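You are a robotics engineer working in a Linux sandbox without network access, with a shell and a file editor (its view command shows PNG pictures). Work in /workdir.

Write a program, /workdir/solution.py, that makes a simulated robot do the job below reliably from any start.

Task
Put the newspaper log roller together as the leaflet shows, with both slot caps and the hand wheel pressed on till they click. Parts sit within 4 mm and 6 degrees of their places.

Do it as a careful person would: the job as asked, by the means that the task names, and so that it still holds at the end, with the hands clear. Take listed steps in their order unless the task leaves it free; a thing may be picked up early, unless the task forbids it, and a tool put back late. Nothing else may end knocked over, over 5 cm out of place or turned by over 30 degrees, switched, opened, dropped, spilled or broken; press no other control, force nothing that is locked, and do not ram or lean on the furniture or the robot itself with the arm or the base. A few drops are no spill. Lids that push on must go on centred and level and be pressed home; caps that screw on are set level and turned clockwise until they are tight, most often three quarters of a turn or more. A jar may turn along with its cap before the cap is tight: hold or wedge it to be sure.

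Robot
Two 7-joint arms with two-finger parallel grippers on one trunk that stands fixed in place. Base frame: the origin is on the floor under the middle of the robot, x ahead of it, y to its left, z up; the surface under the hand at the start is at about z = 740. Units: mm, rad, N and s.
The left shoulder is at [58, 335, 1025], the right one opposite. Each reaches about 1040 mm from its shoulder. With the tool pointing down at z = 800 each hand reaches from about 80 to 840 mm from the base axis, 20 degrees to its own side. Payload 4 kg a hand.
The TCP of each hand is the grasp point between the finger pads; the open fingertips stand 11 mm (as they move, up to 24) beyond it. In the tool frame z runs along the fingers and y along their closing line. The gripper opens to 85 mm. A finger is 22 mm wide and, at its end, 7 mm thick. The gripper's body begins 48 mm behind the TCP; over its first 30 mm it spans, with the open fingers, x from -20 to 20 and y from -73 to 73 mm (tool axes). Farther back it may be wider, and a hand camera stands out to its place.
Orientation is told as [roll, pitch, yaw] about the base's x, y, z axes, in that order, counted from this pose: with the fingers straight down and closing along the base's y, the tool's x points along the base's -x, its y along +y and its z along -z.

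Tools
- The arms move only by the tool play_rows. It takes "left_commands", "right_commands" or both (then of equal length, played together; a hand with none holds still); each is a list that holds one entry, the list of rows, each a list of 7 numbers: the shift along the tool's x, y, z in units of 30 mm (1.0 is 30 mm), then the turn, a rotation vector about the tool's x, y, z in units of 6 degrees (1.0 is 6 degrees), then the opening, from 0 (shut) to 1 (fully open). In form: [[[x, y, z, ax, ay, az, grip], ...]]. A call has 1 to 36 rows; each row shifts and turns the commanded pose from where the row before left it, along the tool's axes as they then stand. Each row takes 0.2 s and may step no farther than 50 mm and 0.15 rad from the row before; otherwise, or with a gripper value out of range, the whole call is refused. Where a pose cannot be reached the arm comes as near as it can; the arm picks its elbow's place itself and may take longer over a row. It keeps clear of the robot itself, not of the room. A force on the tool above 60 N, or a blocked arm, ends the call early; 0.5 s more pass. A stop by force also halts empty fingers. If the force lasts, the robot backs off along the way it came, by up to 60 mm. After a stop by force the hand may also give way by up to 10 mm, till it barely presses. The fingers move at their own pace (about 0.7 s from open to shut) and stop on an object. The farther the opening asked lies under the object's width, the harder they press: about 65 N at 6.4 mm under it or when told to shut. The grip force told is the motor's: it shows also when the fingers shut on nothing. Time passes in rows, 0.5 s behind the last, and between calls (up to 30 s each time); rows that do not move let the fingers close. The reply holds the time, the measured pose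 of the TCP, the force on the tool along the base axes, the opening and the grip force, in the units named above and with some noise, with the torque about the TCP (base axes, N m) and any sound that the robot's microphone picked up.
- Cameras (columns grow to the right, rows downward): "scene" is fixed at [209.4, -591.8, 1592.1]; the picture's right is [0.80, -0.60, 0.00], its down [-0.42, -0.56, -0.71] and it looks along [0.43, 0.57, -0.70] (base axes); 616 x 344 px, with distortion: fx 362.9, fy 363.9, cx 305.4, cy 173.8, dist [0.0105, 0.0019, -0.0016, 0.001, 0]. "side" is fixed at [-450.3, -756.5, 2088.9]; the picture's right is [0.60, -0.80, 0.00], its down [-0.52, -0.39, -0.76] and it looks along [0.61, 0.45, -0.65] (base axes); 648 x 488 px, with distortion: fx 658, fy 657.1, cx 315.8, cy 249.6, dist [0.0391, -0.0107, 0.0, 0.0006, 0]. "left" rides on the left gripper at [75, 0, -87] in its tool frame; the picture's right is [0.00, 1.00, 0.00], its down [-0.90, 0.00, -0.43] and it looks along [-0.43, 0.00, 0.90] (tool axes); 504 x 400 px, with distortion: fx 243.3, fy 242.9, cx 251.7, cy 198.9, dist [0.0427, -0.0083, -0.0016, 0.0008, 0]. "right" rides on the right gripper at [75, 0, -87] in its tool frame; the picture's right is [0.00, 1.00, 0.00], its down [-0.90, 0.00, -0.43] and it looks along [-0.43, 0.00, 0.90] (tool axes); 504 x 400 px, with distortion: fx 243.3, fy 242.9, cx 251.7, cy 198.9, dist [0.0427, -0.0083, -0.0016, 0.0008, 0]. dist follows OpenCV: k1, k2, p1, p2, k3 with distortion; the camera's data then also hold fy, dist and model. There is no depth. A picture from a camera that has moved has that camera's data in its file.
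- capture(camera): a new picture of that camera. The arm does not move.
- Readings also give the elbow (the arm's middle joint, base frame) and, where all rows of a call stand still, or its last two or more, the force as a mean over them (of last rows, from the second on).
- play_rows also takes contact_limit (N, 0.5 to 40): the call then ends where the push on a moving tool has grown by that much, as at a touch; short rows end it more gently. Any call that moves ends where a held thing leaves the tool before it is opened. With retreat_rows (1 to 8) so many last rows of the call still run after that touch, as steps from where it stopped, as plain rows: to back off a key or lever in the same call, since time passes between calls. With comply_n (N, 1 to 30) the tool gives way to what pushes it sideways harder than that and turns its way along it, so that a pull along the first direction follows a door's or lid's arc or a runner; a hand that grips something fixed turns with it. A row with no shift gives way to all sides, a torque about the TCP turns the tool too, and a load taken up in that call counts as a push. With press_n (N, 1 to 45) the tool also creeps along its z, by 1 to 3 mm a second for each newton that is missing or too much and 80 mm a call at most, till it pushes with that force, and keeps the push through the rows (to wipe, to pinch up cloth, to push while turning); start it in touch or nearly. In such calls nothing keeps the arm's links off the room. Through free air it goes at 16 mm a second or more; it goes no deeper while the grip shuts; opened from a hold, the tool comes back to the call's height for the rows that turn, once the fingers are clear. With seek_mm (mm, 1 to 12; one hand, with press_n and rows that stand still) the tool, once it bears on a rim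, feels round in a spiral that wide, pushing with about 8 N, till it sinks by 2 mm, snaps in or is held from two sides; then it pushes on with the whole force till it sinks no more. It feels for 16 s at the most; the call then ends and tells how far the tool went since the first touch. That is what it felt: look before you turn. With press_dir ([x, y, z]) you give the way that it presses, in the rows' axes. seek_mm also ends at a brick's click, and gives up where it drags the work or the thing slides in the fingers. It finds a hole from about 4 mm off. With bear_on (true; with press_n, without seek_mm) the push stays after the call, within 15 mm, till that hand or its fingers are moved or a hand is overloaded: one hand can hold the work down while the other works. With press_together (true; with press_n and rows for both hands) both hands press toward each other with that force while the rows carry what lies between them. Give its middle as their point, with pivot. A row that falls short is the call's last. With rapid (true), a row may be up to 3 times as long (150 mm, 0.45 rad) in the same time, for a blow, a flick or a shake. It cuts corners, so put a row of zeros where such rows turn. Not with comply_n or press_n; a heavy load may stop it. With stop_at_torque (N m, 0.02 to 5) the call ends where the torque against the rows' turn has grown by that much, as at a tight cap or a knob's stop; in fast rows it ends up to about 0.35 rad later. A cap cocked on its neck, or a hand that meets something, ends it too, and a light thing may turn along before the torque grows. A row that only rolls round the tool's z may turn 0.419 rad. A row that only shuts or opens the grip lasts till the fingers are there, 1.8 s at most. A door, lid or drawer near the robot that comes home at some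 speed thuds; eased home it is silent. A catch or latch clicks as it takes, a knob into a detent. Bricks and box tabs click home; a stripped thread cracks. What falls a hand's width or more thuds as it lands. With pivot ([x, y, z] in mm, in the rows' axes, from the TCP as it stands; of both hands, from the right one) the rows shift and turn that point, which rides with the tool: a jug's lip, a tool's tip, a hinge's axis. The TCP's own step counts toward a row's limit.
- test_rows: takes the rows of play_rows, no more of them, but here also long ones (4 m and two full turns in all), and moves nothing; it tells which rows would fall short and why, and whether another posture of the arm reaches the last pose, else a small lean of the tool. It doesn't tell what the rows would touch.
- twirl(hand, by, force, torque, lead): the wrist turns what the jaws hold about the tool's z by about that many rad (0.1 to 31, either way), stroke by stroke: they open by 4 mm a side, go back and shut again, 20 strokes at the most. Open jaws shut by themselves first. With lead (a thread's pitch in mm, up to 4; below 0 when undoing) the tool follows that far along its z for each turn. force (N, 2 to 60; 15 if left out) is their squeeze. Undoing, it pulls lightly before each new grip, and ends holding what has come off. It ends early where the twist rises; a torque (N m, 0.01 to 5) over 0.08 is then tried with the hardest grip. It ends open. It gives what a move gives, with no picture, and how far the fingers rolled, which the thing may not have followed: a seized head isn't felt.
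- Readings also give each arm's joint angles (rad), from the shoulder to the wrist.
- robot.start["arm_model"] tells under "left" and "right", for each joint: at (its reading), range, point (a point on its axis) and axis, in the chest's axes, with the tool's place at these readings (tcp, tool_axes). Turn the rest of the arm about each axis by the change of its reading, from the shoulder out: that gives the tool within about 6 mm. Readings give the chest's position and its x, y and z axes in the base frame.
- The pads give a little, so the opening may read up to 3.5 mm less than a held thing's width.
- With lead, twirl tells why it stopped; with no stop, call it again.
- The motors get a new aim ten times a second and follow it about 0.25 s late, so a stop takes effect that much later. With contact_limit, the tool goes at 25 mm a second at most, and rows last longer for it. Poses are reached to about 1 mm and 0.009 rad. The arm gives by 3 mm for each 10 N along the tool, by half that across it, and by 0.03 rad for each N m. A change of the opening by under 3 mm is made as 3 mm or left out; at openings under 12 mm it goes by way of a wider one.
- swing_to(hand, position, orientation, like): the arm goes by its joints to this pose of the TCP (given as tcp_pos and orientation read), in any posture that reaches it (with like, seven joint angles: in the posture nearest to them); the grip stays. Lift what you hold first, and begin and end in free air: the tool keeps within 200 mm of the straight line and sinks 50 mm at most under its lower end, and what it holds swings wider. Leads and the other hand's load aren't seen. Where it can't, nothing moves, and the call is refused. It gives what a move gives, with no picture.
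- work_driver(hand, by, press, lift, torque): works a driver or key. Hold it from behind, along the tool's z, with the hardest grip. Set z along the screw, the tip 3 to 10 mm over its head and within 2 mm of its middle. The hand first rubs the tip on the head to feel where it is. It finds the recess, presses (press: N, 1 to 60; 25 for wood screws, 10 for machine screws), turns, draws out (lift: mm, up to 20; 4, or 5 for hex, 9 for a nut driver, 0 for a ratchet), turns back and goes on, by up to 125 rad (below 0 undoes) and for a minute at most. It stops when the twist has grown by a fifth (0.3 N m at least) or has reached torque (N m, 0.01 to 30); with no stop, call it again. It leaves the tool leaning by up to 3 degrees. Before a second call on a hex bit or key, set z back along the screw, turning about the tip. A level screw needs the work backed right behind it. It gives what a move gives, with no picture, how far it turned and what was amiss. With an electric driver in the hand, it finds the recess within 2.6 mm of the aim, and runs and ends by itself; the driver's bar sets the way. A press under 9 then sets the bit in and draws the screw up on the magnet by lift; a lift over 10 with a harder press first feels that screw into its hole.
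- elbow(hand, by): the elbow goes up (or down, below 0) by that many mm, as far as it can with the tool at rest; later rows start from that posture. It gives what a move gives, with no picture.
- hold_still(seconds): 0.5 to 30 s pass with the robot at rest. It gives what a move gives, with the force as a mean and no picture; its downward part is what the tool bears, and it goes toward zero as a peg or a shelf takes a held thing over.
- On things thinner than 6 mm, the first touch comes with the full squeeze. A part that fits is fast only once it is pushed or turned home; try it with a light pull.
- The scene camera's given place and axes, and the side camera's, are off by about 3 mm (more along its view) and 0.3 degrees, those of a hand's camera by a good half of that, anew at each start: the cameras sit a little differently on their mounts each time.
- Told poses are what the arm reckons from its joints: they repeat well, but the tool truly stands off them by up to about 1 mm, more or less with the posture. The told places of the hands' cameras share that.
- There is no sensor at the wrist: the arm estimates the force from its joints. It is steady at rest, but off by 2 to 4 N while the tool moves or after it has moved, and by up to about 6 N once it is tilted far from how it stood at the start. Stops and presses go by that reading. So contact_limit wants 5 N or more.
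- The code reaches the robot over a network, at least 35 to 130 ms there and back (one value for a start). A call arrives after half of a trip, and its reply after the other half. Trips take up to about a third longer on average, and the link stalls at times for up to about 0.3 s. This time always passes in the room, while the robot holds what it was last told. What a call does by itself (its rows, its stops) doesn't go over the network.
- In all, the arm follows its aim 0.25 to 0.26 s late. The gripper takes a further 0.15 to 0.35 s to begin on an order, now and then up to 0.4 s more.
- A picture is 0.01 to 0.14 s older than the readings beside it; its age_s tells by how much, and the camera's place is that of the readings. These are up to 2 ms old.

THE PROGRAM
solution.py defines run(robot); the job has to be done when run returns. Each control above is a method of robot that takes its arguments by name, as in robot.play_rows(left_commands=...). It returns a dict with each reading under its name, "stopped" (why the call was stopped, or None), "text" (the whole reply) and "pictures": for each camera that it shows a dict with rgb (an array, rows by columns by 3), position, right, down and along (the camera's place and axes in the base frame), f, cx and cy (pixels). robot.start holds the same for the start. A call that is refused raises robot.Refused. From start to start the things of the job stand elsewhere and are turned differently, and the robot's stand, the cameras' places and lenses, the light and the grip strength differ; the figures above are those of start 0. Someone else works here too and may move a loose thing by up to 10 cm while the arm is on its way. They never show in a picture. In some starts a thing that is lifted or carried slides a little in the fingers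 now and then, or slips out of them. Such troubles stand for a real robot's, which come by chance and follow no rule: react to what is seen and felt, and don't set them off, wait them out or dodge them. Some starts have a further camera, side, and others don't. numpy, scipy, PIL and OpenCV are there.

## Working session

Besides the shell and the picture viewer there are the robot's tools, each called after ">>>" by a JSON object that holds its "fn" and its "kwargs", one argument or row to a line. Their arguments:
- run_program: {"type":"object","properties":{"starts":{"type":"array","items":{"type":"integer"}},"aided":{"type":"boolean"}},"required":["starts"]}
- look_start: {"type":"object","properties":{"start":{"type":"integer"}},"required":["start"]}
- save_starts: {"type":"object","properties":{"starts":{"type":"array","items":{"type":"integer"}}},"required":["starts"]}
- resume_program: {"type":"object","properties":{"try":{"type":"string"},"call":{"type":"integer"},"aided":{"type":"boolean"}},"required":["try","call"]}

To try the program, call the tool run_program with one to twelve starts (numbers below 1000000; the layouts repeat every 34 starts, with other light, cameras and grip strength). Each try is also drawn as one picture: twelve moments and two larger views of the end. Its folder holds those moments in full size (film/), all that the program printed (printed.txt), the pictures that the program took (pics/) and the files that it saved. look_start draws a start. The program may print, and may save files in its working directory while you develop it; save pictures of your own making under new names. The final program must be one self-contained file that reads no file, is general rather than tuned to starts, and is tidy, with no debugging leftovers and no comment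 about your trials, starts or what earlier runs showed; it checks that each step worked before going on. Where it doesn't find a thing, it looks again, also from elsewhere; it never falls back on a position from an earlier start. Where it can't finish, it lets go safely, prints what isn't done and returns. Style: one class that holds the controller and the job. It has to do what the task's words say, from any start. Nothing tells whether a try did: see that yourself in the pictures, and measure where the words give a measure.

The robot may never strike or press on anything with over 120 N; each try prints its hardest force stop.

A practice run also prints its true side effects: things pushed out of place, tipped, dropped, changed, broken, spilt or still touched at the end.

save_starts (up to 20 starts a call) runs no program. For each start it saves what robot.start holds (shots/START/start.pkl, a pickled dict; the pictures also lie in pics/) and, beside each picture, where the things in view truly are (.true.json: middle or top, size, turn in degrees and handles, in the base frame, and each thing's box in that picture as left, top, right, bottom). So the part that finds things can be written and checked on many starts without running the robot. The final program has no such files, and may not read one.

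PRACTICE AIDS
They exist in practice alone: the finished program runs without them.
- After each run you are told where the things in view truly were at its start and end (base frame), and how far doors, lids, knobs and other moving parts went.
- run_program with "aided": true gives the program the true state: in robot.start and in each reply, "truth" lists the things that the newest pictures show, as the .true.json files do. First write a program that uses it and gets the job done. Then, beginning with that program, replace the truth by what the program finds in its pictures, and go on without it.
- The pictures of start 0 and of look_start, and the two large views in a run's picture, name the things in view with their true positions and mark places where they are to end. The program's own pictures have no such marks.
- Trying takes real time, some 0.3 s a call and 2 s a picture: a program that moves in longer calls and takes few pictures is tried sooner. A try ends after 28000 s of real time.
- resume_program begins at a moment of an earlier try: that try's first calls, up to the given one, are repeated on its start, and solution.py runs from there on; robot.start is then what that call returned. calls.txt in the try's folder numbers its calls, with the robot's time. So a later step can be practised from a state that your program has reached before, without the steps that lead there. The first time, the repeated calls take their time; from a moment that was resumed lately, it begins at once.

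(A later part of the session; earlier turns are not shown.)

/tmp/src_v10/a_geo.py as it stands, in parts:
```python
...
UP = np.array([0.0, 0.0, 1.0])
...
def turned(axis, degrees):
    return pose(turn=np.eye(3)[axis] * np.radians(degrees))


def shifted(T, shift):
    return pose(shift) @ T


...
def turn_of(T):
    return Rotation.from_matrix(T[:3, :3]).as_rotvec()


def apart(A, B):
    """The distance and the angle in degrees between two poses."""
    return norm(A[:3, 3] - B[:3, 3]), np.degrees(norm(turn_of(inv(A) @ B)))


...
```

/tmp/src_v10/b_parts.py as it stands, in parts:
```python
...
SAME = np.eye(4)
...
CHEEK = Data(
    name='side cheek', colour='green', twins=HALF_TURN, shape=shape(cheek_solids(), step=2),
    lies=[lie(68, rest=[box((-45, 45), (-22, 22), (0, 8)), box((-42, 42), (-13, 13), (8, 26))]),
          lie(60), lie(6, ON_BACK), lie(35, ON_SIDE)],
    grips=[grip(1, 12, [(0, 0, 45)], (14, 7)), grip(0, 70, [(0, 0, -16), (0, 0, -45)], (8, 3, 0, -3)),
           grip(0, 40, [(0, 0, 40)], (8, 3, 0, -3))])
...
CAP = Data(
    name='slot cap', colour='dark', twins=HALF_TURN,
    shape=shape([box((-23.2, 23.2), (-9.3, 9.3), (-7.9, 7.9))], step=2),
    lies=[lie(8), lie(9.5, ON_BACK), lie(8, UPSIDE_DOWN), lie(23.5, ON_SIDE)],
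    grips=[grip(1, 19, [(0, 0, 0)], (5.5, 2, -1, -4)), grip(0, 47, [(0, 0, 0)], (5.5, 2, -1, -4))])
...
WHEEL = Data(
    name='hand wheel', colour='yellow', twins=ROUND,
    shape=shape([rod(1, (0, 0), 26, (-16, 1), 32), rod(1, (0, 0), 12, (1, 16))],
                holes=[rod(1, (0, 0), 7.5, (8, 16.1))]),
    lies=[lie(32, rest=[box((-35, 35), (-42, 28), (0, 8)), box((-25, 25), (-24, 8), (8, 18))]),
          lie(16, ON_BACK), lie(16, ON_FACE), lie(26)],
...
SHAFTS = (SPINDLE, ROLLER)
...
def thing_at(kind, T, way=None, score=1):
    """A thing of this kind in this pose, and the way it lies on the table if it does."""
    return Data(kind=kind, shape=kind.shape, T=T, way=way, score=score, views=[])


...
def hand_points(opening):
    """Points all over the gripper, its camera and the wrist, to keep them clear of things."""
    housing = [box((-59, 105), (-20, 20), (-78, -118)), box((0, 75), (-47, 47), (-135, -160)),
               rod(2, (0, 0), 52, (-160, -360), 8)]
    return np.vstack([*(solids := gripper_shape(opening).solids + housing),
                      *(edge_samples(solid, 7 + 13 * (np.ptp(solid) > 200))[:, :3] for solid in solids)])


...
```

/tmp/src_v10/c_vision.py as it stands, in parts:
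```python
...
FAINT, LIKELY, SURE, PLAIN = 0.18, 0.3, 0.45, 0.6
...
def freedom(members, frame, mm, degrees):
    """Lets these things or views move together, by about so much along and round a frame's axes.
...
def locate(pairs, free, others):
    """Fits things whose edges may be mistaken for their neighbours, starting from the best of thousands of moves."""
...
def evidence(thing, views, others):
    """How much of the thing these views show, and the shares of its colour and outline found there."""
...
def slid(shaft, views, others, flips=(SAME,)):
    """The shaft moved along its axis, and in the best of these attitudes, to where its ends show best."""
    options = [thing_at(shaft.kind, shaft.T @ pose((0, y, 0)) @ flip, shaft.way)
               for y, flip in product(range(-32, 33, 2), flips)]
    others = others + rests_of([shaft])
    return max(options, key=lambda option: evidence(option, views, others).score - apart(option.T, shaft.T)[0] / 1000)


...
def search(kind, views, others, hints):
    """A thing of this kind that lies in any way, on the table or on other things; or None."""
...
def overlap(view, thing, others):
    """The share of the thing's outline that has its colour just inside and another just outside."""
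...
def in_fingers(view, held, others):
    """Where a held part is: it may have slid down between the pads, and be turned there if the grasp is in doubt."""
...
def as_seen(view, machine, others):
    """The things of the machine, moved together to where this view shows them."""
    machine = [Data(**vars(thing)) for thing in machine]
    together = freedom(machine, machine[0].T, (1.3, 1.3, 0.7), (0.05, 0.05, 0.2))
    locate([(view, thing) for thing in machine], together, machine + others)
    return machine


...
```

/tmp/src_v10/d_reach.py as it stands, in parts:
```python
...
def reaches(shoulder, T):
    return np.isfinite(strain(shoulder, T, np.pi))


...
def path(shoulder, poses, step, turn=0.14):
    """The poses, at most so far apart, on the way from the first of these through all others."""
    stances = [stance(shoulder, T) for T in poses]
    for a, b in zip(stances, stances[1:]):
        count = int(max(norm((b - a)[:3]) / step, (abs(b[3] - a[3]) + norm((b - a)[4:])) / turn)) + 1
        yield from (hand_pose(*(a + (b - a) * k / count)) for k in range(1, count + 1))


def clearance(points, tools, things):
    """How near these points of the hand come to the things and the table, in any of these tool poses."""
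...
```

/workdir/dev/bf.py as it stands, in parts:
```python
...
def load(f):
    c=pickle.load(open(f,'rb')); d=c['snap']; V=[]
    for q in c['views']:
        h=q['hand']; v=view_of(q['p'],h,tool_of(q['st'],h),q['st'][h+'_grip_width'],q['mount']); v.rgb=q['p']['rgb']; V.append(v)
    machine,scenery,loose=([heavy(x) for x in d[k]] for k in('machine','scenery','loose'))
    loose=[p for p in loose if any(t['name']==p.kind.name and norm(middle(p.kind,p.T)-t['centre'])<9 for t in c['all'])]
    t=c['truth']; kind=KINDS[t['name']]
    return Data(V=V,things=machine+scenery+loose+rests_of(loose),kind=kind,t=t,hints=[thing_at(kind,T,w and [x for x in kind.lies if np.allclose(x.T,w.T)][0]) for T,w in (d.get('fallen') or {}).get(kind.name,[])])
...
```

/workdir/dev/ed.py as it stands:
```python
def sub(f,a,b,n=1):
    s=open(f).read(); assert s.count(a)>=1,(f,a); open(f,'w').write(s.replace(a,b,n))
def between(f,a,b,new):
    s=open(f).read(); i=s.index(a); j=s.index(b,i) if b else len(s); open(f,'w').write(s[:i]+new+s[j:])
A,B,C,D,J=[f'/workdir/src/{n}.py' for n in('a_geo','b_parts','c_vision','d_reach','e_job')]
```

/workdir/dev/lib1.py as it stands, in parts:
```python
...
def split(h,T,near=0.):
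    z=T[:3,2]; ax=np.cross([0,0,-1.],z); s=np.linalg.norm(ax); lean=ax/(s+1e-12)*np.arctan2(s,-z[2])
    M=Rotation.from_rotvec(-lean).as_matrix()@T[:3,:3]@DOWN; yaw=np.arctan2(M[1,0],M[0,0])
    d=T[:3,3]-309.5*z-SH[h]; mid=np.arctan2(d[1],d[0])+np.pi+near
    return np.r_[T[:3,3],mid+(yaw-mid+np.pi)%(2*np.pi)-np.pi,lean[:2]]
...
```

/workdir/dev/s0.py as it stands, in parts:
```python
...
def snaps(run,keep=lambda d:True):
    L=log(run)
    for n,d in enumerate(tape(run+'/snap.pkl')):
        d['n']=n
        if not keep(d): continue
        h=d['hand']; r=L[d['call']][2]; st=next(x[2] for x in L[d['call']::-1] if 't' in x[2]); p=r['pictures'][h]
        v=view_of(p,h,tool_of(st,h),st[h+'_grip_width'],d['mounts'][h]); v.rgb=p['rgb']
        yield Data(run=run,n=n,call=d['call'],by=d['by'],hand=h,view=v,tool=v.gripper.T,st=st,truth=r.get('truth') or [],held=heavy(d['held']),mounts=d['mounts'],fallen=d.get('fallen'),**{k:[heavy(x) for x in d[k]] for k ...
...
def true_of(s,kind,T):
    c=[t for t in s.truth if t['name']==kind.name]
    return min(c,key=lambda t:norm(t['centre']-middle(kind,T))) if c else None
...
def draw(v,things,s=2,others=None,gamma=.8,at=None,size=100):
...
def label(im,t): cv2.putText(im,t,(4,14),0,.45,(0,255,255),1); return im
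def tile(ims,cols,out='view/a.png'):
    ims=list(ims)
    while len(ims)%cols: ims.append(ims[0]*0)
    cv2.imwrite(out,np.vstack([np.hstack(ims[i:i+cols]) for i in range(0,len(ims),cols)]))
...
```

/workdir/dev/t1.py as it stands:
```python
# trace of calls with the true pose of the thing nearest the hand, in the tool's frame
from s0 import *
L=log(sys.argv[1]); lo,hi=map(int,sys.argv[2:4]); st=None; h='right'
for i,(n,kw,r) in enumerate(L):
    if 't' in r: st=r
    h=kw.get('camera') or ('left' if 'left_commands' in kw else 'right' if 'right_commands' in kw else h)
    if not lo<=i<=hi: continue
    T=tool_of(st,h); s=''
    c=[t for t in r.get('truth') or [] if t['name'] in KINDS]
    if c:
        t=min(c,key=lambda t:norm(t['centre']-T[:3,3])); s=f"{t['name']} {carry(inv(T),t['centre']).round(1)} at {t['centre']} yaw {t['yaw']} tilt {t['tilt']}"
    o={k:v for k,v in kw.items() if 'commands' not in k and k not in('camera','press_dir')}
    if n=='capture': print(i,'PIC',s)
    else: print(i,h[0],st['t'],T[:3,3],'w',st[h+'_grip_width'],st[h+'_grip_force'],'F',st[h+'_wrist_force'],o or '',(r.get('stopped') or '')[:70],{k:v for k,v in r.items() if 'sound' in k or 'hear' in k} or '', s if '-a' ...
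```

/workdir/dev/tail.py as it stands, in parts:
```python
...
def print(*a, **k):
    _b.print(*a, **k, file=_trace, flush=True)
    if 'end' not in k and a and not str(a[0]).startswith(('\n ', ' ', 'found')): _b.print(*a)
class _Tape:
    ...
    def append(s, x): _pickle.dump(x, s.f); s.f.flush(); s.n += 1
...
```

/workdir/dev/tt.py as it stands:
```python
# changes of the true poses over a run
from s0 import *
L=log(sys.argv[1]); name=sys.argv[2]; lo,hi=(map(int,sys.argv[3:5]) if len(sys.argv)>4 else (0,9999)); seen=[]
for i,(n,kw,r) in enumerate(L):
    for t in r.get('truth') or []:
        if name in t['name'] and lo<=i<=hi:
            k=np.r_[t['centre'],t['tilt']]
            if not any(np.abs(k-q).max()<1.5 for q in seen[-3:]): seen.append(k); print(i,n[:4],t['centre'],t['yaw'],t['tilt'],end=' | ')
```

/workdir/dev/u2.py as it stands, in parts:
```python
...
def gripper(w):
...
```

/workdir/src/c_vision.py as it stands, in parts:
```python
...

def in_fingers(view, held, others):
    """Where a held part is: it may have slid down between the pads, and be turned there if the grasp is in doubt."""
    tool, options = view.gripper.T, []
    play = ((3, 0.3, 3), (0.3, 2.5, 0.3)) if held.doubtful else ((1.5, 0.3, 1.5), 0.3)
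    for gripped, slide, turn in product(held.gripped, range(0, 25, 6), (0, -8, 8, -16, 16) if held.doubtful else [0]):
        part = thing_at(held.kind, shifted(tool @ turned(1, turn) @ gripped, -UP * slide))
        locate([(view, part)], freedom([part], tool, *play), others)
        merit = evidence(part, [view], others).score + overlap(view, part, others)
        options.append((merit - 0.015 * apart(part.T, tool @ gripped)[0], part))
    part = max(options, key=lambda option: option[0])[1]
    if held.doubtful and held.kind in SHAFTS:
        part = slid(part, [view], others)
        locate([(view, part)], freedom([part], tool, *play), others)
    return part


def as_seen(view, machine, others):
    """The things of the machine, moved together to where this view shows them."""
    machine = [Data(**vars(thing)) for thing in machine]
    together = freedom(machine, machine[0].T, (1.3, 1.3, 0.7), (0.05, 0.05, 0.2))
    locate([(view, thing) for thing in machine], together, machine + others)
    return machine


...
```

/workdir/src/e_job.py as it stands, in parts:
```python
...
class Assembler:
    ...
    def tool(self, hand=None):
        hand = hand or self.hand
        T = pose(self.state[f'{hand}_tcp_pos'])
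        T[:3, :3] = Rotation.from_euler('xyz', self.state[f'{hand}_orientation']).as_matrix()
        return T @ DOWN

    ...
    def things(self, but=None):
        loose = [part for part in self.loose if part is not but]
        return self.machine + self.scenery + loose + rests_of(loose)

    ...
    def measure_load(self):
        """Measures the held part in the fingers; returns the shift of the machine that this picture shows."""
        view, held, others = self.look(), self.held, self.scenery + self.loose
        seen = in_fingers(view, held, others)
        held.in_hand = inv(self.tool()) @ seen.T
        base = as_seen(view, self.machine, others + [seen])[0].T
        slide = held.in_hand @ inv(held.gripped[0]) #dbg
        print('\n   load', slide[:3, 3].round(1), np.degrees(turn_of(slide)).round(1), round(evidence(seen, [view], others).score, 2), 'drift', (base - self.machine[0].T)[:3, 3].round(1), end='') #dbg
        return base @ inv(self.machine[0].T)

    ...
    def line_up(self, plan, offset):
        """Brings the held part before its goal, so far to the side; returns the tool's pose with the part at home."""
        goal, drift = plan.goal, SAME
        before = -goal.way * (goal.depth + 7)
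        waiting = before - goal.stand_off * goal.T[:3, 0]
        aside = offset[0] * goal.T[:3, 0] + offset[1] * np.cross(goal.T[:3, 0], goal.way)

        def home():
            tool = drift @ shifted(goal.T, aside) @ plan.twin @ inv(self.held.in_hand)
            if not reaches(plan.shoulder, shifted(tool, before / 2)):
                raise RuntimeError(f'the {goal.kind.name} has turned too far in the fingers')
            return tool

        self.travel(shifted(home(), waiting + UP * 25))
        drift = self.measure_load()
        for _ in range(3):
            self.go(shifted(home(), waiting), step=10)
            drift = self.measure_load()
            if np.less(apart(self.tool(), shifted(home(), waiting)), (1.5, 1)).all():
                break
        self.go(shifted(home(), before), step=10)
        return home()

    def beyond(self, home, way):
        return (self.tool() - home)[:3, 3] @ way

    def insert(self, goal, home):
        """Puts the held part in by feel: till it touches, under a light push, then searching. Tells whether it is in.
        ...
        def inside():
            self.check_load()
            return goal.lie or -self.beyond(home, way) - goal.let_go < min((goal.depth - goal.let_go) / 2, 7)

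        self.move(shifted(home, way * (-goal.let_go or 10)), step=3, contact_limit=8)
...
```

```bash
cd /workdir && python3 dev/tt.py runs/034_start137 "side cheek" | tr '|' '\n' | sed -n 1,40p; python3 dev/t1.py runs/034_start137 98 121 | cut -c1-170; sed -n 48,62p runs/034_start137/trace.txt | cut -c1-200
```

```text
0 star [741.0, 420.0, 808.0] -104.0 0 
 0 star [729.0, 370.0, 808.0] -104.0 0 
 57 play [728.0, 369.0, 833.0] -104.0 0 
 58 play [603.0, 373.0, 751.0] -84.0 89 
 59 play [741.0, 420.0, 808.0] -104.0 0 
 59 play [603.0, 375.0, 746.0] 3.0 90 
 105 play [605.0, 389.0, 746.0] -152.0 90 
 106 play [603.0, 388.0, 757.0] 25.0 80 
 107 play [741.0, 420.0, 808.0] -104.0 0 
 107 play [640.0, -82.0, 874.0] -89.0 27 
 109 play [639.0, -83.0, 849.0] -90.0 28 
 113 play [640.0, -85.0, 849.0] -90.0 28 
 114 play [741.0, 420.0, 808.0] -104.0 0 
 114 play [640.0, -68.0, 827.0] -90.0 52 
 115 play [640.0, -76.0, 792.0] 85.0 90 
 167 play [640.0, -75.0, 816.0] -84.0 90 
 168 play [741.0, 420.0, 808.0] -104.0 0 
 168 play [449.0, -111.0, 833.0] 90.0 1 
 169 play [638.0, -112.0, 870.0] 90.0 1 
 171 play [640.0, -113.0, 845.0] 91.0 1 
 172 capt [741.0, 420.0, 808.0] -104.0 0 
 174 play [640.0, -112.0, 836.0] 91.0 1 
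 176 play [640.0, -112.0, 868.0] 91.0 1 
 177 play [640.0, -113.0, 870.0] 91.0 0 
 178 capt [741.0, 420.0, 808.0] -104.0 0 
 179 play [640.0, -112.0, 845.0] 91.0 0 
 182 play [640.0, -112.0, 836.0] 91.0 0 
 184 play [641.0, -112.0, 868.0] 91.0 0 
 185 play [741.0, 420.0, 808.0] -104.0 0 
 185 play [642.0, -112.0, 872.0] 90.0 0 
 187 play [641.0, -111.0, 845.0] 90.0 1 
 190 play [642.0, -111.0, 838.0] 90.0 1 
 191 play [741.0, 420.0, 808.0] -104.0 0 
 192 play [642.0, -111.0, 869.0] 90.0 1 
 193 play [636.0, -111.0, 870.0] 91.0 1 
 195 play [638.0, -113.0, 849.0] 91.0 1 
 196 capt [741.0, 420.0, 808.0] -104.0 0 
 197 play [637.0, -112.0, 846.0] 91.0 1 
 200 play [639.0, -112.0, 819.0] 90.0 1 
 216 play [742.0, 420.0, 833.0] -104.0 0 
98 r 241.3 [ 532.9  251.6 1057.6] w 85.3 0.1 F [-1.1, -0.3, 0.2]    
99 r 244.1 [551.4 371.4 836. ] w 85.3 0.7 F [-0.7, 1.1, 0.9]    
100 r 245.5 [551.1 370.3 833.7] w 66.3 0.0 F [-0.2, 1.1, 0.8]    
101 PIC side cheek [-10.4  13.8 100.6] at [603.0, 375.0, 746.0] yaw 3.0 tilt 90
102 r 249.0 [548.1 368.1 764.5] w 66.3 0.1 F [-1.1, -0.4, 1.4] {'contact_limit': 12}   
103 PIC side cheek [32.9 12.7 46.5] at [603.0, 375.0, 746.0] yaw 3.0 tilt 90
104 r 249.9 [549.9 369.8 766.8] w 66.3 0.0 F [-0.3, -0.2, -0.3]    
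105 r 252.0 [549.5 371.3 771.1] w 40.3 33.0 F [-1.9, -1.4, 3.4]    
106 r 253.2 [548.9 369.9 791.8] w 40.0 33.3 F [-0.9, 0.2, -2.6]    
107 r 259.3 [ 640.1 -131.5  925.1] w 40.0 32.5 F [-1.3, 0.6, -0.8]    
108 PIC side cheek [11.9 -0.  70.1] at [640.0, -82.0, 874.0] yaw -89.0 tilt 27
109 r 260.9 [ 638.6 -133.1  899.3] w 40.0 32.4 F [-1.9, 1.2, -0.3]    
110 PIC side cheek [11.8 -0.3 70. ] at [639.0, -83.0, 849.0] yaw -90.0 tilt 28
111 r 262.1 [ 640.2 -134.2  899.4] w 40.0 32.4 F [-2.3, 1.6, -0.8]    
112 PIC side cheek [11.7  0.3 70.2] at [640.0, -84.0, 849.0] yaw -90.0 tilt 28
113 r 263.2 [ 639.7 -135.2  898.9] w 40.0 33.2 F [-2.1, 1.8, -0.9]    
114 r 266.4 [ 639.7 -134.9  861.3] w 40.0 32.8 F [-1.5, 0.4, 1.9] {'contact_limit': 8}   
115 r 267.6 [ 639.7 -134.4  861.6] w 45.5 0.0 F [-1.7, 0.6, 0.9]    
116 r 268.8 [ 639.8 -134.6  887.5] w 45.5 0.0 F [-1.9, 0.6, -0.5]    
117 r 269.8 [ 639.8 -134.6  932.2] w 45.5 0.1 F [-2.5, 0.4, -0.5]    
118 r 271.3 [ 639.9 -134.4  932.4] w 85.3 0.0 F [-2.6, 0.4, -0.4]    
119 r 273.9 [ 638.5 -129.5  918.5] w 85.3 0.1 F [0.4, -0.2, 0.0]    
120 PIC side cheek [-53.2  -1.4 126.6] at [640.0, -76.0, 792.0] yaw 85.0 tilt 90
121 r 275.1 [ 638.2 -129.4  918.3] w 85.3 0.1 F [0.3, -0.3, 0.0]    
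   load [-0.2 -0.7  1.5] [ 0.2 -0.8  0.1] 0.89 drift [ 0.8 -0.1  0.5]
   load [-0.2 -0.7  1.5] [ 0.2 -1.3  0.2] 0.87 drift [ 0.3 -0.2 -0. ]
   inserted True [ 1.   0.6 -0.6] [0.2, -0.2, 1.2] None
   eased [ 1.   0.6 -0.6] [0.2, -0.2, 1.2]
   sits [0.6 0.7] [-0.1 -0.3  0.6] 0.93 0.89

  442 side cheek left 3.4 12 38 [ 1.  0. 55.] [-0.1   0.   -0.99] skew 0 
   seen 0.9 0.9 [0.5 0.7]   seen 0.93 0.99 [0.2 0.1]
   load [-1.7  0.   2.4] [-0.1  0.1  0. ] 0.83 drift [ 0.7  0.2 -0.8]
   load [ 0.1 -0.1  0.1] [ 0.  0. -0.] 0.89 drift [ 1.   0.1 -0.6]
   load [0.1 0.1 0.2] [-0.1 -0.2  0. ] 0.85 drift [ 0.6 -0.1 -0.9]
   inserted True [ 0.6  0.1 17.4] [1.2, -0.4, -1.2] None
   pushed [0.9 0.2 1.3] [1.9, 0.0, 0.5] None 
   eased [0.9 0.2 1.3] [1.9, 0.0, 0.5]
   sits [0.2 0.3] [-0.   0.2  0.1] 0.97 0.99
```

```bash
cd /workdir && cat > /tmp/q.py <<'E'
import sys; sys.path.insert(0,'dev')
from s0 import *
r='runs/034_start137'
S=list(snaps(r,lambda d:90<=d['call']<=121 and d['by']!='survey'))
ims=[]
for s in S[-9:]:
    th=[p for p in s.loose if p.kind is CHEEK]
    if s.held: th=[thing_at(CHEEK,s.tool@s.held.in_hand)]
    ims.append(label(draw(s.view,th,s=1),f'{s.call} {s.by}'))
tile(ims,3)
E
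python3 /tmp/q.py
```

```text
(no output)
```

View /workdir/view/a.png

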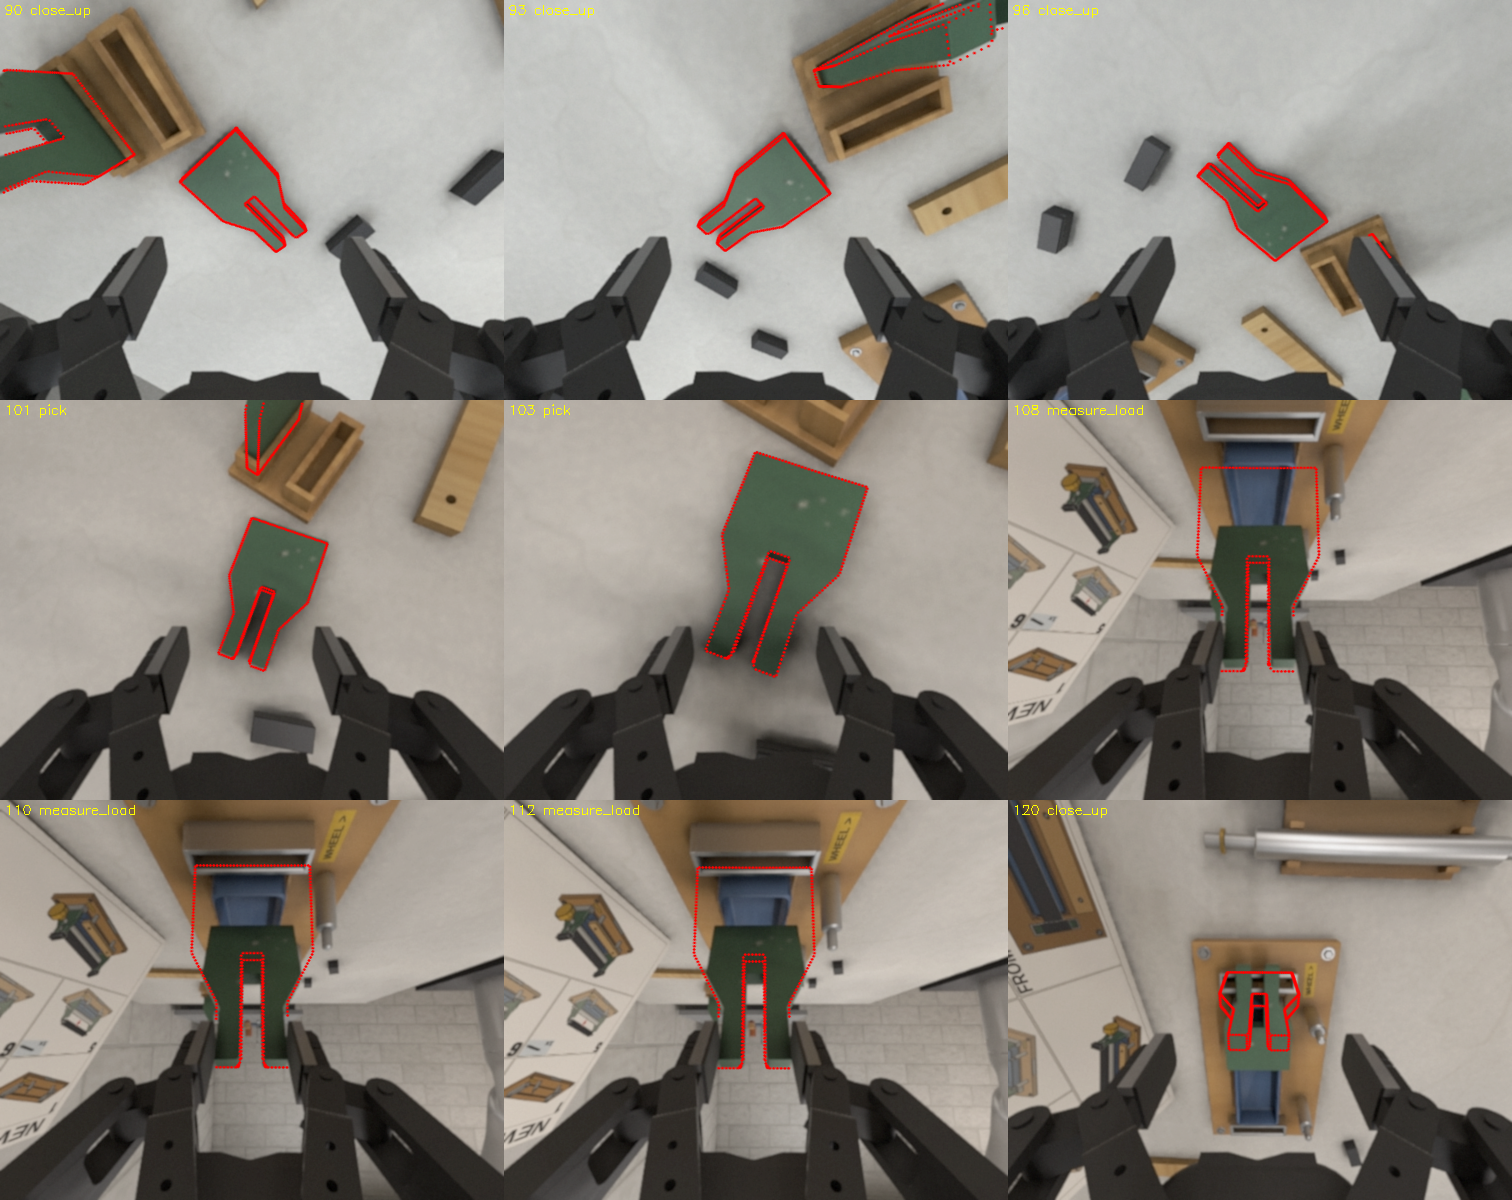

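```bash
cd /workdir && cat > /tmp/q.py <<'E'
import glob,re,collections,numpy as np
D=collections.defaultdict(list)
for r in sorted(glob.glob('runs/029*')+glob.glob('runs/03[1-5]*')):
    k=None
    for l in open(r+'/trace.txt'):
        m=re.match(r'\s+\d+ \w+ (\w+) (left|right)',l)
        if m: k=m.group(1)
        m=re.search(r'load \[.*?\] \[.*?\] ([\d.]+) drift',l)
        if m: D[k].append((float(m.group(1)),r[5:]))
for k,v in D.items():
    v.sort(); print(k,len(v),'median',v[len(v)//2][0],[(a,b[:3]+'_'+b[9:]) for a,b in v[:9]])
E
python3 /tmp/q.py; cat dev/bl.py | head -40; ls -la /tmp/*.pkl cases closes 2>/dev/null | head -20
```

```text
trough 115 median 0.94 [(0.74, '035_150'), (0.76, '035_150'), (0.79, '035_141'), (0.8, '035_147'), (0.81, '034_137'), (0.81, '034_140'), (0.82, '034_139'), (0.83, '034_137'), (0.84, '034_140')]
cheek 257 median 0.84 [(0.19, '034_137'), (0.24, '034_137'), (0.24, '034_137'), (0.65, '034_138'), (0.66, '034_133'), (0.67, '034_138'), (0.68, '033_130'), (0.69, '029_104'), (0.69, '032_120')]
spindle 111 median 0.83 [(0.64, '034_136'), (0.7, '029_102'), (0.71, '029_102'), (0.74, '034_135'), (0.76, '034_135'), (0.78, '029_102'), (0.78, '029_109'), (0.78, '034_133'), (0.78, '035_141')]
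roller 108 median 0.91 [(0.59, '034_139'), (0.6, '033_128'), (0.64, '033_128'), (0.66, '033_128'), (0.67, '034_139'), (0.79, '035_149'), (0.81, '035_149'), (0.83, '033_131'), (0.83, '034_137')]
cap 218 median 0.91 [(0.76, '033_129'), (0.77, '033_127'), (0.78, '029_104'), (0.78, '029_105'), (0.78, '033_129'), (0.78, '033_129'), (0.79, '029_107'), (0.79, '033_131'), (0.8, '032_117')]
board 123 median 0.99 [(0.78, '029_103'), (0.79, '035_150'), (0.8, '035_150'), (0.82, '029_103'), (0.85, '029_103'), (0.88, '029_103'), (0.88, '033_125'), (0.9, '033_125'), (0.91, '031_113')]
wheel 164 median 0.83 [(0.3, '035_142'), (0.44, '029_108'), (0.45, '034_137'), (0.47, '032_119'), (0.48, '029_107'), (0.5, '034_137'), (0.53, '031_113'), (0.53, '032_117'), (0.54, '034_137')]
# benchmark of the in-hand measurement
from s0 import *
import os
from multiprocessing import Pool
DATA=pickle.load(open('/tmp/loads.pkl','rb'))
CAL=pickle.load(open('/tmp/cal.pkl','rb'))
for d in DATA:
    d['mounts'],e,yaw=CAL[d['run']]
    for t,st in zip(d['machine'],[Data(T=SAME)]+STEPS): t['T']=pose(d['base']+e)@turned(2,yaw)@st.T
def item(d):
    v=view_of(d['pic'],d['hand'],d['tool'],d['width'],d['mounts'][d['hand']]); v.rgb=d['pic']['rgb']
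    held=heavy(d['held']); held.doubtful=bool(os.environ.get('DOUBT'))
    return v,held,[heavy(x) for x in d['machine']],[heavy(x) for x in d['scenery']+d['loose']]
def one(i):
    d=DATA[i]; v,held,machine,o=item(d); t0=time.time()
    p=in_fingers(v,held,o); dt=time.time()-t0; m=as_seen(v,machine,o+[p]); k=held.kind; c=np.array(d['true']['centre'])
    drift=m[0].T@inv(machine[0].T); goal=STEPS[len(machine)-1].T[:3,3]
    e=(middle(k,p.T)-carry(m[0].T,goal))-(c-d['base']-goal)
    nominal=middle(k,d['tool']@held.gripped[0])
    P=edges_in_sight(v,p,o)[0]
    return dict(i=i,tool=d['tool'],eye=v.T[:3,3],mid=P.mean(0) if len(P) else p.T[:3,3],shift=middle(k,p.T)-nominal,drift=(m[0].T-machine[0].T)[:3,3],bt=m[0].T[:3,3]-d['base'],b0=machine[0].T[:3,3]-d['base'],kind=k.name,run=d['run'],call=d['call'],e=e,own=middle(k,p.T)-c,true_slide=d['tool'][:3,:3].T@(c-nominal),tilt=d['true']['tilt'],dt=dt,est_tilt=np.degrees(np.arccos(min(1,abs(p.T[2,2])))),score=p.score)
if __name__=='__main__':
    want=sys.argv[1] if len(sys.argv)>1 else ''
    with Pool(2) as P: R=P.map(one,[i for i,d in enumerate(DATA) if want in d['held']['kind']])
    pickle.dump(R,open('/tmp/bl.pkl','wb'))
    for k in KINDS:
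        Q=[r for r in R if r['kind']==k]
        if not Q: continue
        ok=[r for r in Q if r['tilt']<3 or 87<r['tilt']<93]; E=np.array([r['e'] for r in ok]); O=np.array([r['own'] for r in ok]); S=np.array([r['true_slide'] for r in ok]); ax=[0,2] if 'wheel' in k else [0,1]
        print(f"{k[-7:]} n{len(ok)} rel {E.mean(0)}+-{E.std(0)} own {O.mean(0)}+-{O.std(0)} slide {np.median(S,0)}+-{S.std(0)} >1.5:{(np.abs(E[:,ax]).max(1)>1.5).mean():.2f} {np.mean([r['dt'] for r in Q]):.2f}s")
        bad=[r for r in Q if np.abs(r['e'][ax]).max()>2.5 or np.abs(r['e']).max()>3.5]
        print('     ',len(bad),' '.join(f"{r['i']}={r['run']}:{r['e'].round().astype(int).tolist()}".replace(' ','')+(f"t{r['tilt']}/{r['est_tilt']:.0f}" if 2<r['tilt']<87 else '') for r in bad[:14]))
-rw-r--r-- 1 agent agent 61730 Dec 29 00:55 /tmp/bl.pkl
-rw-r--r-- 1 agent agent  6257 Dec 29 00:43 /tmp/cal.pkl
-rw-r--r-- 1 agent agent 29947 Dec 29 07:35 /tmp/sits.pkl

cases:
total 915948
drwxr-xr-x  2 agent agent   12288 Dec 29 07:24 .
drwxr-xr-x 12 agent agent    4096 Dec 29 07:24 ..
-rw-r--r--  1 agent agent 6086383 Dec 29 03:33 023_start24_1_cheek.pkl
-rw-r--r--  1 agent agent 6076058 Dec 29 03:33 023_start24_2_cheek.pkl
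-rw-r--r--  1 agent agent 6076311 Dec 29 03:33 023_start27_1_cap.pkl
-rw-r--r--  1 agent agent 6075946 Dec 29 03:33 023_start28_1_trough.pkl
-rw-r--r--  1 agent agent 6089105 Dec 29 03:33 023_start31_1_spindle.pkl
-rw-r--r--  1 agent agent 6076645 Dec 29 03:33 023_start32_1_cap.pkl
-rw-r--r--  1 agent agent 6088885 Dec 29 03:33 024_start22_1_spindle.pkl
-rw-r--r--  1 agent agent 6089626 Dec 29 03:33 024_start22_2_cap.pkl
-rw-r--r--  1 agent agent 6089657 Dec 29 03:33 024_start22_3_cap.pkl
-rw-r--r--  1 agent agent 6089648 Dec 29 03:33 024_start22_4_cap.pkl
-rw-r--r--  1 agent agent 6089651 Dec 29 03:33 024_start22_5_cap.pkl
-rw-r--r--  1 agent agent 6089639 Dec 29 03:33 024_start22_6_cap.pkl
```

```bash
cd /workdir && cat > /tmp/q.py <<'E'
import glob,re,collections,numpy as np
D=collections.defaultdict(list)
for r in sorted(glob.glob('runs/02[3-9]*')+glob.glob('runs/03[0-5]*')):
    k=None
    try: f=open(r+'/trace.txt')
    except: continue
    for l in f:
        m=re.match(r'\s+\d+ \w+ (\w+) (left|right)',l)
        if m: k=m.group(1)+('S' if 'STOPOVER' in l else '')
        m=re.search(r'(inserted \w+|pushed|sought) \[(.*?)\]',l)
        if m:
            v=[float(x) for x in m.group(2).split()]; b=v[1] if k=='wheel' else -v[2]
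            D[k].append((round(b,1),r[5:8]+'_'+r[14:],m.group(1)[-5:]))
for k,v in D.items():
    v.sort(reverse=True); print(k,len(v),v[:7])
E
python3 /tmp/q.py
```

```text
trough 101 [(3.3, '030_114', ' True'), (2.7, '023_26', ' True'), (2.6, '035_150', ' True'), (2.5, '029_108', ' True'), (2.5, '027_40', ' True'), (1.6, '026_35', 'ought'), (0.7, '026_49', ' True')]
cheek 260 [(10.9, '034_137', 'False'), (0.6, '034_137', ' True'), (0.6, '032_121', ' True'), (0.5, '035_149', ' True'), (0.5, '033_130', ' True'), (0.5, '029_105', ' True'), (0.5, '024_33', 'ushed')]
spindle 92 [(1.6, '029_108', ' True'), (1.5, '029_106', ' True'), (1.0, '035_148', ' True'), (0.8, '023_33', ' True'), (0.7, '034_140', ' True'), (0.7, '028_54', ' True'), (0.6, '029_102', ' True')]
roller 99 [(1.3, '028_53', ' True'), (0.8, '033_130', ' True'), (0.8, '028_48', ' True'), (0.6, '035_142', ' True'), (0.5, '032_120', ' True'), (0.5, '032_119', ' True'), (0.5, '029_104', ' True')]
cap 343 [(1.5, '025_22', 'ushed'), (1.2, '034_135', 'ushed'), (1.2, '030_115', 'ought'), (0.3, '028_54', 'ought'), (0.3, '026_34', 'ushed'), (0.2, '029_107', ' True'), (0.1, '034_138', 'ought')]
board 117 [(0.6, '028_50', 'ought'), (0.6, '026_51', 'ought'), (0.4, '027_42', 'ought'), (0.4, '025_21', 'ushed'), (0.2, '035_145', 'ought'), (0.2, '034_136', 'ought'), (0.1, '035_148', 'ought')]
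wheel 97 [(10.8, '028_50', 'False'), (10.6, '028_50', 'False'), (10.5, '028_48', 'False'), (10.3, '028_50', 'False'), (10.3, '028_50', 'False'), (10.0, '028_48', 'False'), (9.9, '028_50', 'False')]
capS 9 [(1.1, '030_114', ' True'), (0.2, '030_111', ' True'), (0.2, '027_42', ' True'), (-0.2, '030_114', ' True'), (-0.4, '024_22', ' True'), (-0.7, '025_3', ' True'), (-0.8, '024_22', ' True')]
wheelS 23 [(0.9, '034_137', ' True'), (0.7, '034_135', ' True'), (0.3, '028_50', ' True'), (0.3, '028_50', ' True'), (0.2, '034_137', ' True'), (0.1, '034_135', ' True'), (-0.0, '028_50', ' True')]
cheekS 3 [(0.8, '028_47', ' True'), (-0.3, '026_51', ' True'), (-0.7, '025_3', ' True')]
boardS 7 [(0.5, '026_35', ' True'), (0.2, '034_137', ' True'), (0.2, '032_103', ' True'), (0.1, '033_123', ' True'), (0.1, '029_103', ' True'), (-2.7, '031_113', ' True'), (-3.3, '031_115', ' True')]
```

```bash
cd /workdir && cat > /tmp/e.py <<'E'
import sys; sys.path.insert(0,'dev')
from ed import *
between(C,'def in_fingers(view, held, others):','def as_seen(','''def in_fingers(view, held, others, swing):
    """Where a held part is: it may have slid down between the pads, and turned there by up to swing degrees."""
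    tool, options = view.gripper.T, []
    play = ((3, 0.3, 3), (0.3, 2.5, 0.3)) if swing else ((1.5, 0.3, 1.5), 0.3)
    for gripped, slide, turn in product(held.gripped, range(0, 25, 6), sorted(range(-swing, swing + 1, 8), key=abs)):
        part = thing_at(held.kind, shifted(tool @ turned(1, turn) @ gripped, -UP * slide))
        locate([(view, part)], freedom([part], tool, *play), others)
        merit = evidence(part, [view], others).score + overlap(view, part, others)
        options.append((merit - 0.015 * apart(part.T, tool @ turned(1, turn * (swing > 16)) @ gripped)[0], part))
    part = max(options, key=lambda option: option[0])[1]
    if swing and held.kind in SHAFTS:
        part = slid(part, [view], others)
        locate([(view, part)], freedom([part], tool, *play), others)
    part.score = evidence(part, [view], others).score
    return part


''')
sub(J,'''        seen = in_fingers(view, held, others)
''','''        seen = in_fingers(view, held, others, 16 * held.doubtful)
        if seen.score < SURE and (swung := in_fingers(view, held, others, 48)).score > seen.score + 0.25:
            seen, held.gripped, held.doubtful = swung, [inv(self.tool()) @ swung.T], True
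''')
sub(J,'''            if not reaches(plan.shoulder, shifted(tool, before / 2)):
''','''            halfway = shifted(tool, before / 2)
            if not reaches(plan.shoulder, halfway) or clearance(fingers, [halfway], self.things()) < -3:
''')
sub(J,'''        goal, drift = plan.goal, SAME
''','''        goal, drift, fingers = plan.goal, SAME, hand_points(plan.hold.width)
''')
sub(J,'''            return goal.lie or -self.beyond(home, way) - goal.let_go < min((goal.depth - goal.let_go) / 2, 7)
''','''            return goal.lie or -8 < -self.beyond(home, way) < goal.let_go + min((goal.depth - goal.let_go) / 2, 7)
''')
E
python3 /tmp/e.py; cat > /tmp/q.py <<'E'
import sys; sys.path.insert(0,'dev')
from s0 import *
for r,calls in (('runs/034_start137',None),('runs/035_start142',None),('runs/034_start139',None)):
  for s in snaps(r,lambda d:d['by']=='measure_load'):
    if s.held.kind not in (CHEEK,WHEEL) : continue
    o=s.scenery+s.loose; a=in_fingers(s.view,s.held,o,0)
    if a.score>.55 and not ('139' in r and s.held.kind is WHEEL): continue
    t0=time.time(); b=in_fingers(s.view,s.held,o,48); t=true_of(s,s.held.kind,a.T)
    f=lambda p:(round(p.score,2),(p.T[:3,3]-t['centre']).round(1).tolist(),round(np.degrees(turn_of(inv(s.tool)@p.T@inv(s.held.gripped[0])))[1]))
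    print(r[5:],s.call,s.held.kind.name,t['tilt'],f(a),f(b),round(time.time()-t0,1))
E
python3 /tmp/q.py
```

```text
034_start137 108 side cheek 27 (np.float64(0.19), [-0.1, -29.3, -5.4], 0) (np.float64(0.9), [-0.7, -1.1, -0.2], -28) 3.6
034_start137 110 side cheek 28 (np.float64(0.24), [-0.4, -27.8, -5.3], 0) (np.float64(0.89), [-0.2, -1.6, 0.1], -28) 3.4
034_start137 112 side cheek 28 (np.float64(0.24), [-0.0, -27.1, -5.0], 0) (np.float64(0.87), [-0.3, -1.4, 0.4], -28) 3.2
034_start137 596 hand wheel 90 (np.float64(0.54), [-0.5, 0.1, -0.0], 0) (np.float64(0.58), [-0.6, -0.8, -1.7], 0) 0.7
034_start137 671 hand wheel 90 (np.float64(0.45), [0.6, 0.7, 0.2], 0) (np.float64(0.51), [0.5, -1.7, -3.9], 0) 0.7
034_start137 677 hand wheel 90 (np.float64(0.5), [-0.6, -0.1, -0.2], 0) (np.float64(0.57), [-0.8, -1.3, -2.2], 0) 0.7
035_start142 213 hand wheel 90 (np.float64(0.3), [-0.4, 0.4, 0.3], 0) (np.float64(0.55), [-0.2, -4.4, -4.4], -28) 0.7
034_start139 364 hand wheel 90 (np.float64(0.76), [0.1, 0.2, 0.3], 0) (np.float64(0.62), [0.0, -3.9, -2.9], 48) 0.6
034_start139 366 hand wheel 76 (np.float64(0.68), [0.6, 0.4, -0.1], 0) (np.float64(0.72), [0.6, -4.0, -2.7], 48) 0.6
034_start139 368 hand wheel 83 (np.float64(0.75), [-0.1, 0.9, -0.8], 0) (np.float64(0.67), [-0.0, -3.7, -3.8], 47) 0.6
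034_start139 370 hand wheel 90 (np.float64(0.74), [0.0, 0.6, -0.1], 0) (np.float64(0.85), [0.1, -2.7, -4.5], 47) 0.6
034_start139 421 hand wheel 89 (np.float64(0.72), [0.3, -0.4, -0.5], 0) (np.float64(0.72), [0.3, -0.4, -0.7], 0) 0.6
034_start139 423 hand wheel 89 (np.float64(0.78), [-0.1, -0.3, 0.0], 0) (np.float64(0.75), [-0.1, -0.0, 0.9], 4) 0.6
034_start139 425 hand wheel 93 (np.float64(0.78), [-0.4, 0.3, -0.5], 0) (np.float64(0.76), [-0.4, 0.1, -1.3], 0) 0.7
034_start139 427 hand wheel 89 (np.float64(0.78), [-0.1, 0.3, 0.1], 0) (np.float64(0.78), [-0.1, 0.4, 0.1], 0) 0.7
034_start139 446 hand wheel 90 (np.float64(0.69), [-0.0, 0.7, 0.9], 0) (np.float64(0.82), [-1.2, 1.9, -0.1], 2) 0.6
034_start139 448 hand wheel 90 (np.float64(0.75), [0.0, 1.2, 1.8], 0) (np.float64(0.83), [0.4, 2.6, 0.2], 4) 0.6
034_start139 450 hand wheel 90 (np.float64(0.76), [-0.5, 0.6, 1.5], 0) (np.float64(0.76), [-0.4, 0.7, 1.4], 0) 0.6
```

```bash
cd /workdir && cat > /tmp/e.py <<'E'
import sys; sys.path.insert(0,'dev')
from ed import *
sub(C,"tool @ turned(1, turn * (swing > 16)) @ gripped)[0], part))","tool @ gripped)[0], part))")
sub(J,'''        if seen.score < SURE and (swung := in_fingers(view, held, others, 48)).score > seen.score + 0.25:
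            seen, held.gripped, held.doubtful = swung, [inv(self.tool()) @ swung.T], True
''','''        if seen.score < SURE and held.kind is not WHEEL and (swung := in_fingers(view, held, others, 48)).score > PLAIN:
            seen, held.gripped, held.doubtful = swung, [inv(self.tool()) @ swung.T], True
''')
E
python3 /tmp/e.py; python3 /tmp/q.py | head -3; cat > dev/w6.py <<'E'
# the doubtful in-hand fit of the wheel: estimated against true tilt
from s0 import *
from multiprocessing import Pool
def one(r):
    out=[]
    for s in snaps(r,lambda d:d['by']=='measure_load' and d['held']['kind']=='hand wheel'):
        o=s.scenery+s.loose; a=in_fingers(s.view,s.held,o,16); t=true_of(s,WHEEL,a.T)
        if t is None: continue
        el=lambda T:np.degrees(np.arcsin(abs(T[2,1])))
        b=s.tool@s.held.gripped[0]
        out.append((r[5:8]+'_'+r[14:],s.call,abs(t['tilt']-90),round(el(a.T),1),round(el(b),1),(a.T[:3,3]-t['centre']).round(1).tolist(),round(a.score,2),s.held.gripped[0][:3,1].round(1).tolist()))
    return out
if __name__=='__main__':
    with Pool(2) as P: R=sum(P.map(one,sorted(r for a in sys.argv[1:] for r in glob.glob(f'runs/{a}*'))),[])
    e=np.array([abs(r[2]-r[3]) for r in R]); print(len(R),'mean',e.mean().round(2),'>3:',(e>3).sum(),'>6:',(e>6).sum(),'nominal >3:',sum(abs(r[2]-r[4])>3 for r in R))
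    for r in R:
        if abs(r[2]-r[3])>3 or abs(r[2]-r[4])>3: print(*r)
E
python3 dev/w6.py 033 034 035
```

```text
034_start137 108 side cheek 27 (np.float64(0.19), [-0.1, -29.3, -5.4], 0) (np.float64(0.87), [-0.8, -0.9, -4.1], -33) 3.1
034_start137 110 side cheek 28 (np.float64(0.24), [-0.4, -27.8, -5.3], 0) (np.float64(0.89), [-0.3, -0.3, -3.7], -31) 3.0
034_start137 112 side cheek 28 (np.float64(0.24), [-0.0, -27.1, -5.0], 0) (np.float64(0.87), [-0.3, -1.4, 0.4], -28) 3.0
121 mean 1.54 >3: 14 >6: 7 nominal >3: 3
033_125 324 7 6.9 0.0 [0.2, -0.3, -0.1] 0.83 [0.7, -0.0, -0.7]
033_125 326 0 0.3 6.8 [0.2, -0.1, 0.4] 0.84 [0.7, -0.0, -0.7]
033_128 308 1 1.5 4.3 [0.5, -2.0, -0.7] 0.84 [1.0, 0.0, 0.1]
034_133 349 0 9.8 0.5 [0.8, 3.9, -8.4] 0.69 [-1.0, 0.0, 0.2]
034_133 351 0 10.7 0.1 [0.9, 5.4, -9.5] 0.76 [-1.0, 0.0, 0.2]
034_134 320 1 7.7 0.1 [-0.2, 1.0, 0.7] 0.76 [-0.9, -0.0, 0.4]
034_134 322 7 2.5 8.0 [-0.0, 2.1, 0.1] 0.9 [-0.9, -0.0, 0.4]
034_134 324 5 0.9 5.6 [-0.0, 2.7, -0.7] 0.84 [-0.9, -0.0, 0.4]
034_134 326 6 1.4 6.6 [-0.0, 2.0, 0.5] 0.83 [-0.9, -0.0, 0.4]
034_137 596 0 7.1 0.2 [-0.4, -1.9, -3.0] 0.53 [1.0, 0.0, -0.0]
034_138 355 1 6.9 0.0 [-0.3, 11.6, -0.8] 0.83 [-0.5, 0.0, 0.9]
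034_139 364 0 14.0 0.4 [0.3, 0.8, -3.7] 0.79 [-1.0, 0.0, 0.3]
034_139 366 14 7.2 14.3 [0.5, 0.4, -1.0] 0.78 [-1.0, 0.0, 0.3]
034_139 370 0 4.7 0.2 [0.0, -1.1, 1.2] 0.77 [-1.0, 0.0, 0.3]
034_139 448 0 3.9 0.1 [0.4, 2.6, 0.2] 0.83 [-1.0, -0.0, -0.0]
035_142 213 0 16.9 0.1 [-0.2, -3.7, -1.4] 0.51 [1.0, 0.0, -0.0]
035_145 312 0 4.8 0.1 [-0.1, 2.7, -1.1] 0.79 [-1.0, -0.0, 0.1]
```

```bash
cd /workdir && cat > /tmp/q2.py <<'E'
import sys; sys.path.insert(0,'dev')
from s0 import *
from multiprocessing import Pool
def options(view,held,others,swing):
    tool,out=view.gripper.T,[]
    play=((3,0.3,3),(0.3,2.5,0.3))
    for gripped,slide,turn in product(held.gripped,range(0,25,6),sorted(range(-swing,swing+1,8),key=abs)):
        part=thing_at(held.kind,shifted(tool@turned(1,turn)@gripped,-UP*slide))
        locate([(view,part)],freedom([part],tool,*play),others)
        out.append((evidence(part,[view],others).score,overlap(view,part,others),apart(part.T,tool@gripped)[0],apart(part.T,tool@turned(1,turn)@gripped)[0],apart(part.T,tool@gripped)[1],part.T))
    return out
def one(r):
    out=[]
    for s in snaps(r,lambda d:d['by']=='measure_load' and d['held']['kind'] in('hand wheel','slot cap','side cheek')):
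        if s.held.kind is CHEEK and '137' not in r and s.n%4: continue
        if s.held.kind is CAP and s.n%2: continue
        o=s.scenery+s.loose; O=options(s.view,s.held,o,48 if s.held.kind is CHEEK and '137' in r and s.call<115 and s.call>100 else 16); t=true_of(s,s.held.kind,O[0][-1])
        if t: out.append((s.held.kind.name,r[5:8]+'_'+r[14:],s.call,t['tilt'],np.array(t['centre']),O))
    return out
if __name__=='__main__':
    with Pool(2) as P: R=sum(P.map(one,sorted(r for a in ('033','034','035') for r in glob.glob(f'runs/{a}*'))),[])
    pickle.dump(R,open('/tmp/opts.pkl','wb'))
E
time python3 /tmp/q2.py; cat > /tmp/q3.py <<'E'
import pickle,numpy as np
R=pickle.load(open('/tmp/opts.pkl','rb'))
for which,pt in [(2,0),(2,.005),(2,.01),(2,.02),(3,0),(3,.005),(3,.01),(3,.015),(3,.02),(3,.03)]:
    s=f'{which} {pt}: '
    for k in ('hand wheel','slot cap','side cheek'):
        E=[]
        for n,r,c,tilt,cen,O in R:
            if n!=k: continue
            b=max(O,key=lambda o:o[0]+o[1]-.015*o[which]-pt*o[4]); T=b[-1]
            e=abs(np.degrees(np.arcsin(min(1,abs(T[2,1]))))-abs(tilt-90)) if k=='hand wheel' else abs(np.degrees(np.arccos(min(1,abs(T[2,2]))))-min(tilt,180-tilt))
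            E.append((e,np.linalg.norm(T[:3,3]-cen)))
        E=np.array(E); s+=f'{k[-5:]} n{len(E)} >3deg {(E[:,0]>3).sum()} >6 {(E[:,0]>6).sum()} >3mm {(E[:,1]>3).sum()} | '
    print(s)
E
python3 /tmp/q3.py
```

```text
2 0: wheel n121 >3deg 14 >6 7 >3mm 11 | t cap n61 >3deg 32 >6 27 >3mm 20 | cheek n44 >3deg 2 >6 0 >3mm 4 | 
2 0.005: wheel n121 >3deg 12 >6 5 >3mm 8 | t cap n61 >3deg 20 >6 16 >3mm 13 | cheek n44 >3deg 2 >6 0 >3mm 3 | 
2 0.01: wheel n121 >3deg 9 >6 1 >3mm 6 | t cap n61 >3deg 13 >6 9 >3mm 9 | cheek n44 >3deg 1 >6 0 >3mm 2 | 
2 0.02: wheel n121 >3deg 7 >6 0 >3mm 6 | t cap n61 >3deg 3 >6 2 >3mm 4 | cheek n44 >3deg 1 >6 1 >3mm 2 | 
3 0: wheel n121 >3deg 13 >6 4 >3mm 9 | t cap n61 >3deg 28 >6 25 >3mm 19 | cheek n44 >3deg 0 >6 0 >3mm 2 | 
3 0.005: wheel n121 >3deg 11 >6 3 >3mm 7 | t cap n61 >3deg 16 >6 13 >3mm 13 | cheek n44 >3deg 0 >6 0 >3mm 1 | 
3 0.01: wheel n121 >3deg 8 >6 1 >3mm 6 | t cap n61 >3deg 11 >6 9 >3mm 9 | cheek n44 >3deg 0 >6 0 >3mm 1 | 
3 0.015: wheel n121 >3deg 7 >6 0 >3mm 5 | t cap n61 >3deg 4 >6 3 >3mm 5 | cheek n44 >3deg 0 >6 0 >3mm 1 | 
3 0.02: wheel n121 >3deg 5 >6 0 >3mm 6 | t cap n61 >3deg 3 >6 2 >3mm 4 | cheek n44 >3deg 0 >6 0 >3mm 1 | 
3 0.03: wheel n121 >3deg 4 >6 0 >3mm 5 | t cap n61 >3deg 1 >6 0 >3mm 3 | cheek n44 >3deg 2 >6 2 >3mm 3 | 
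real	1m19.899s
user	2m37.429s
sys	0m0.597s
```

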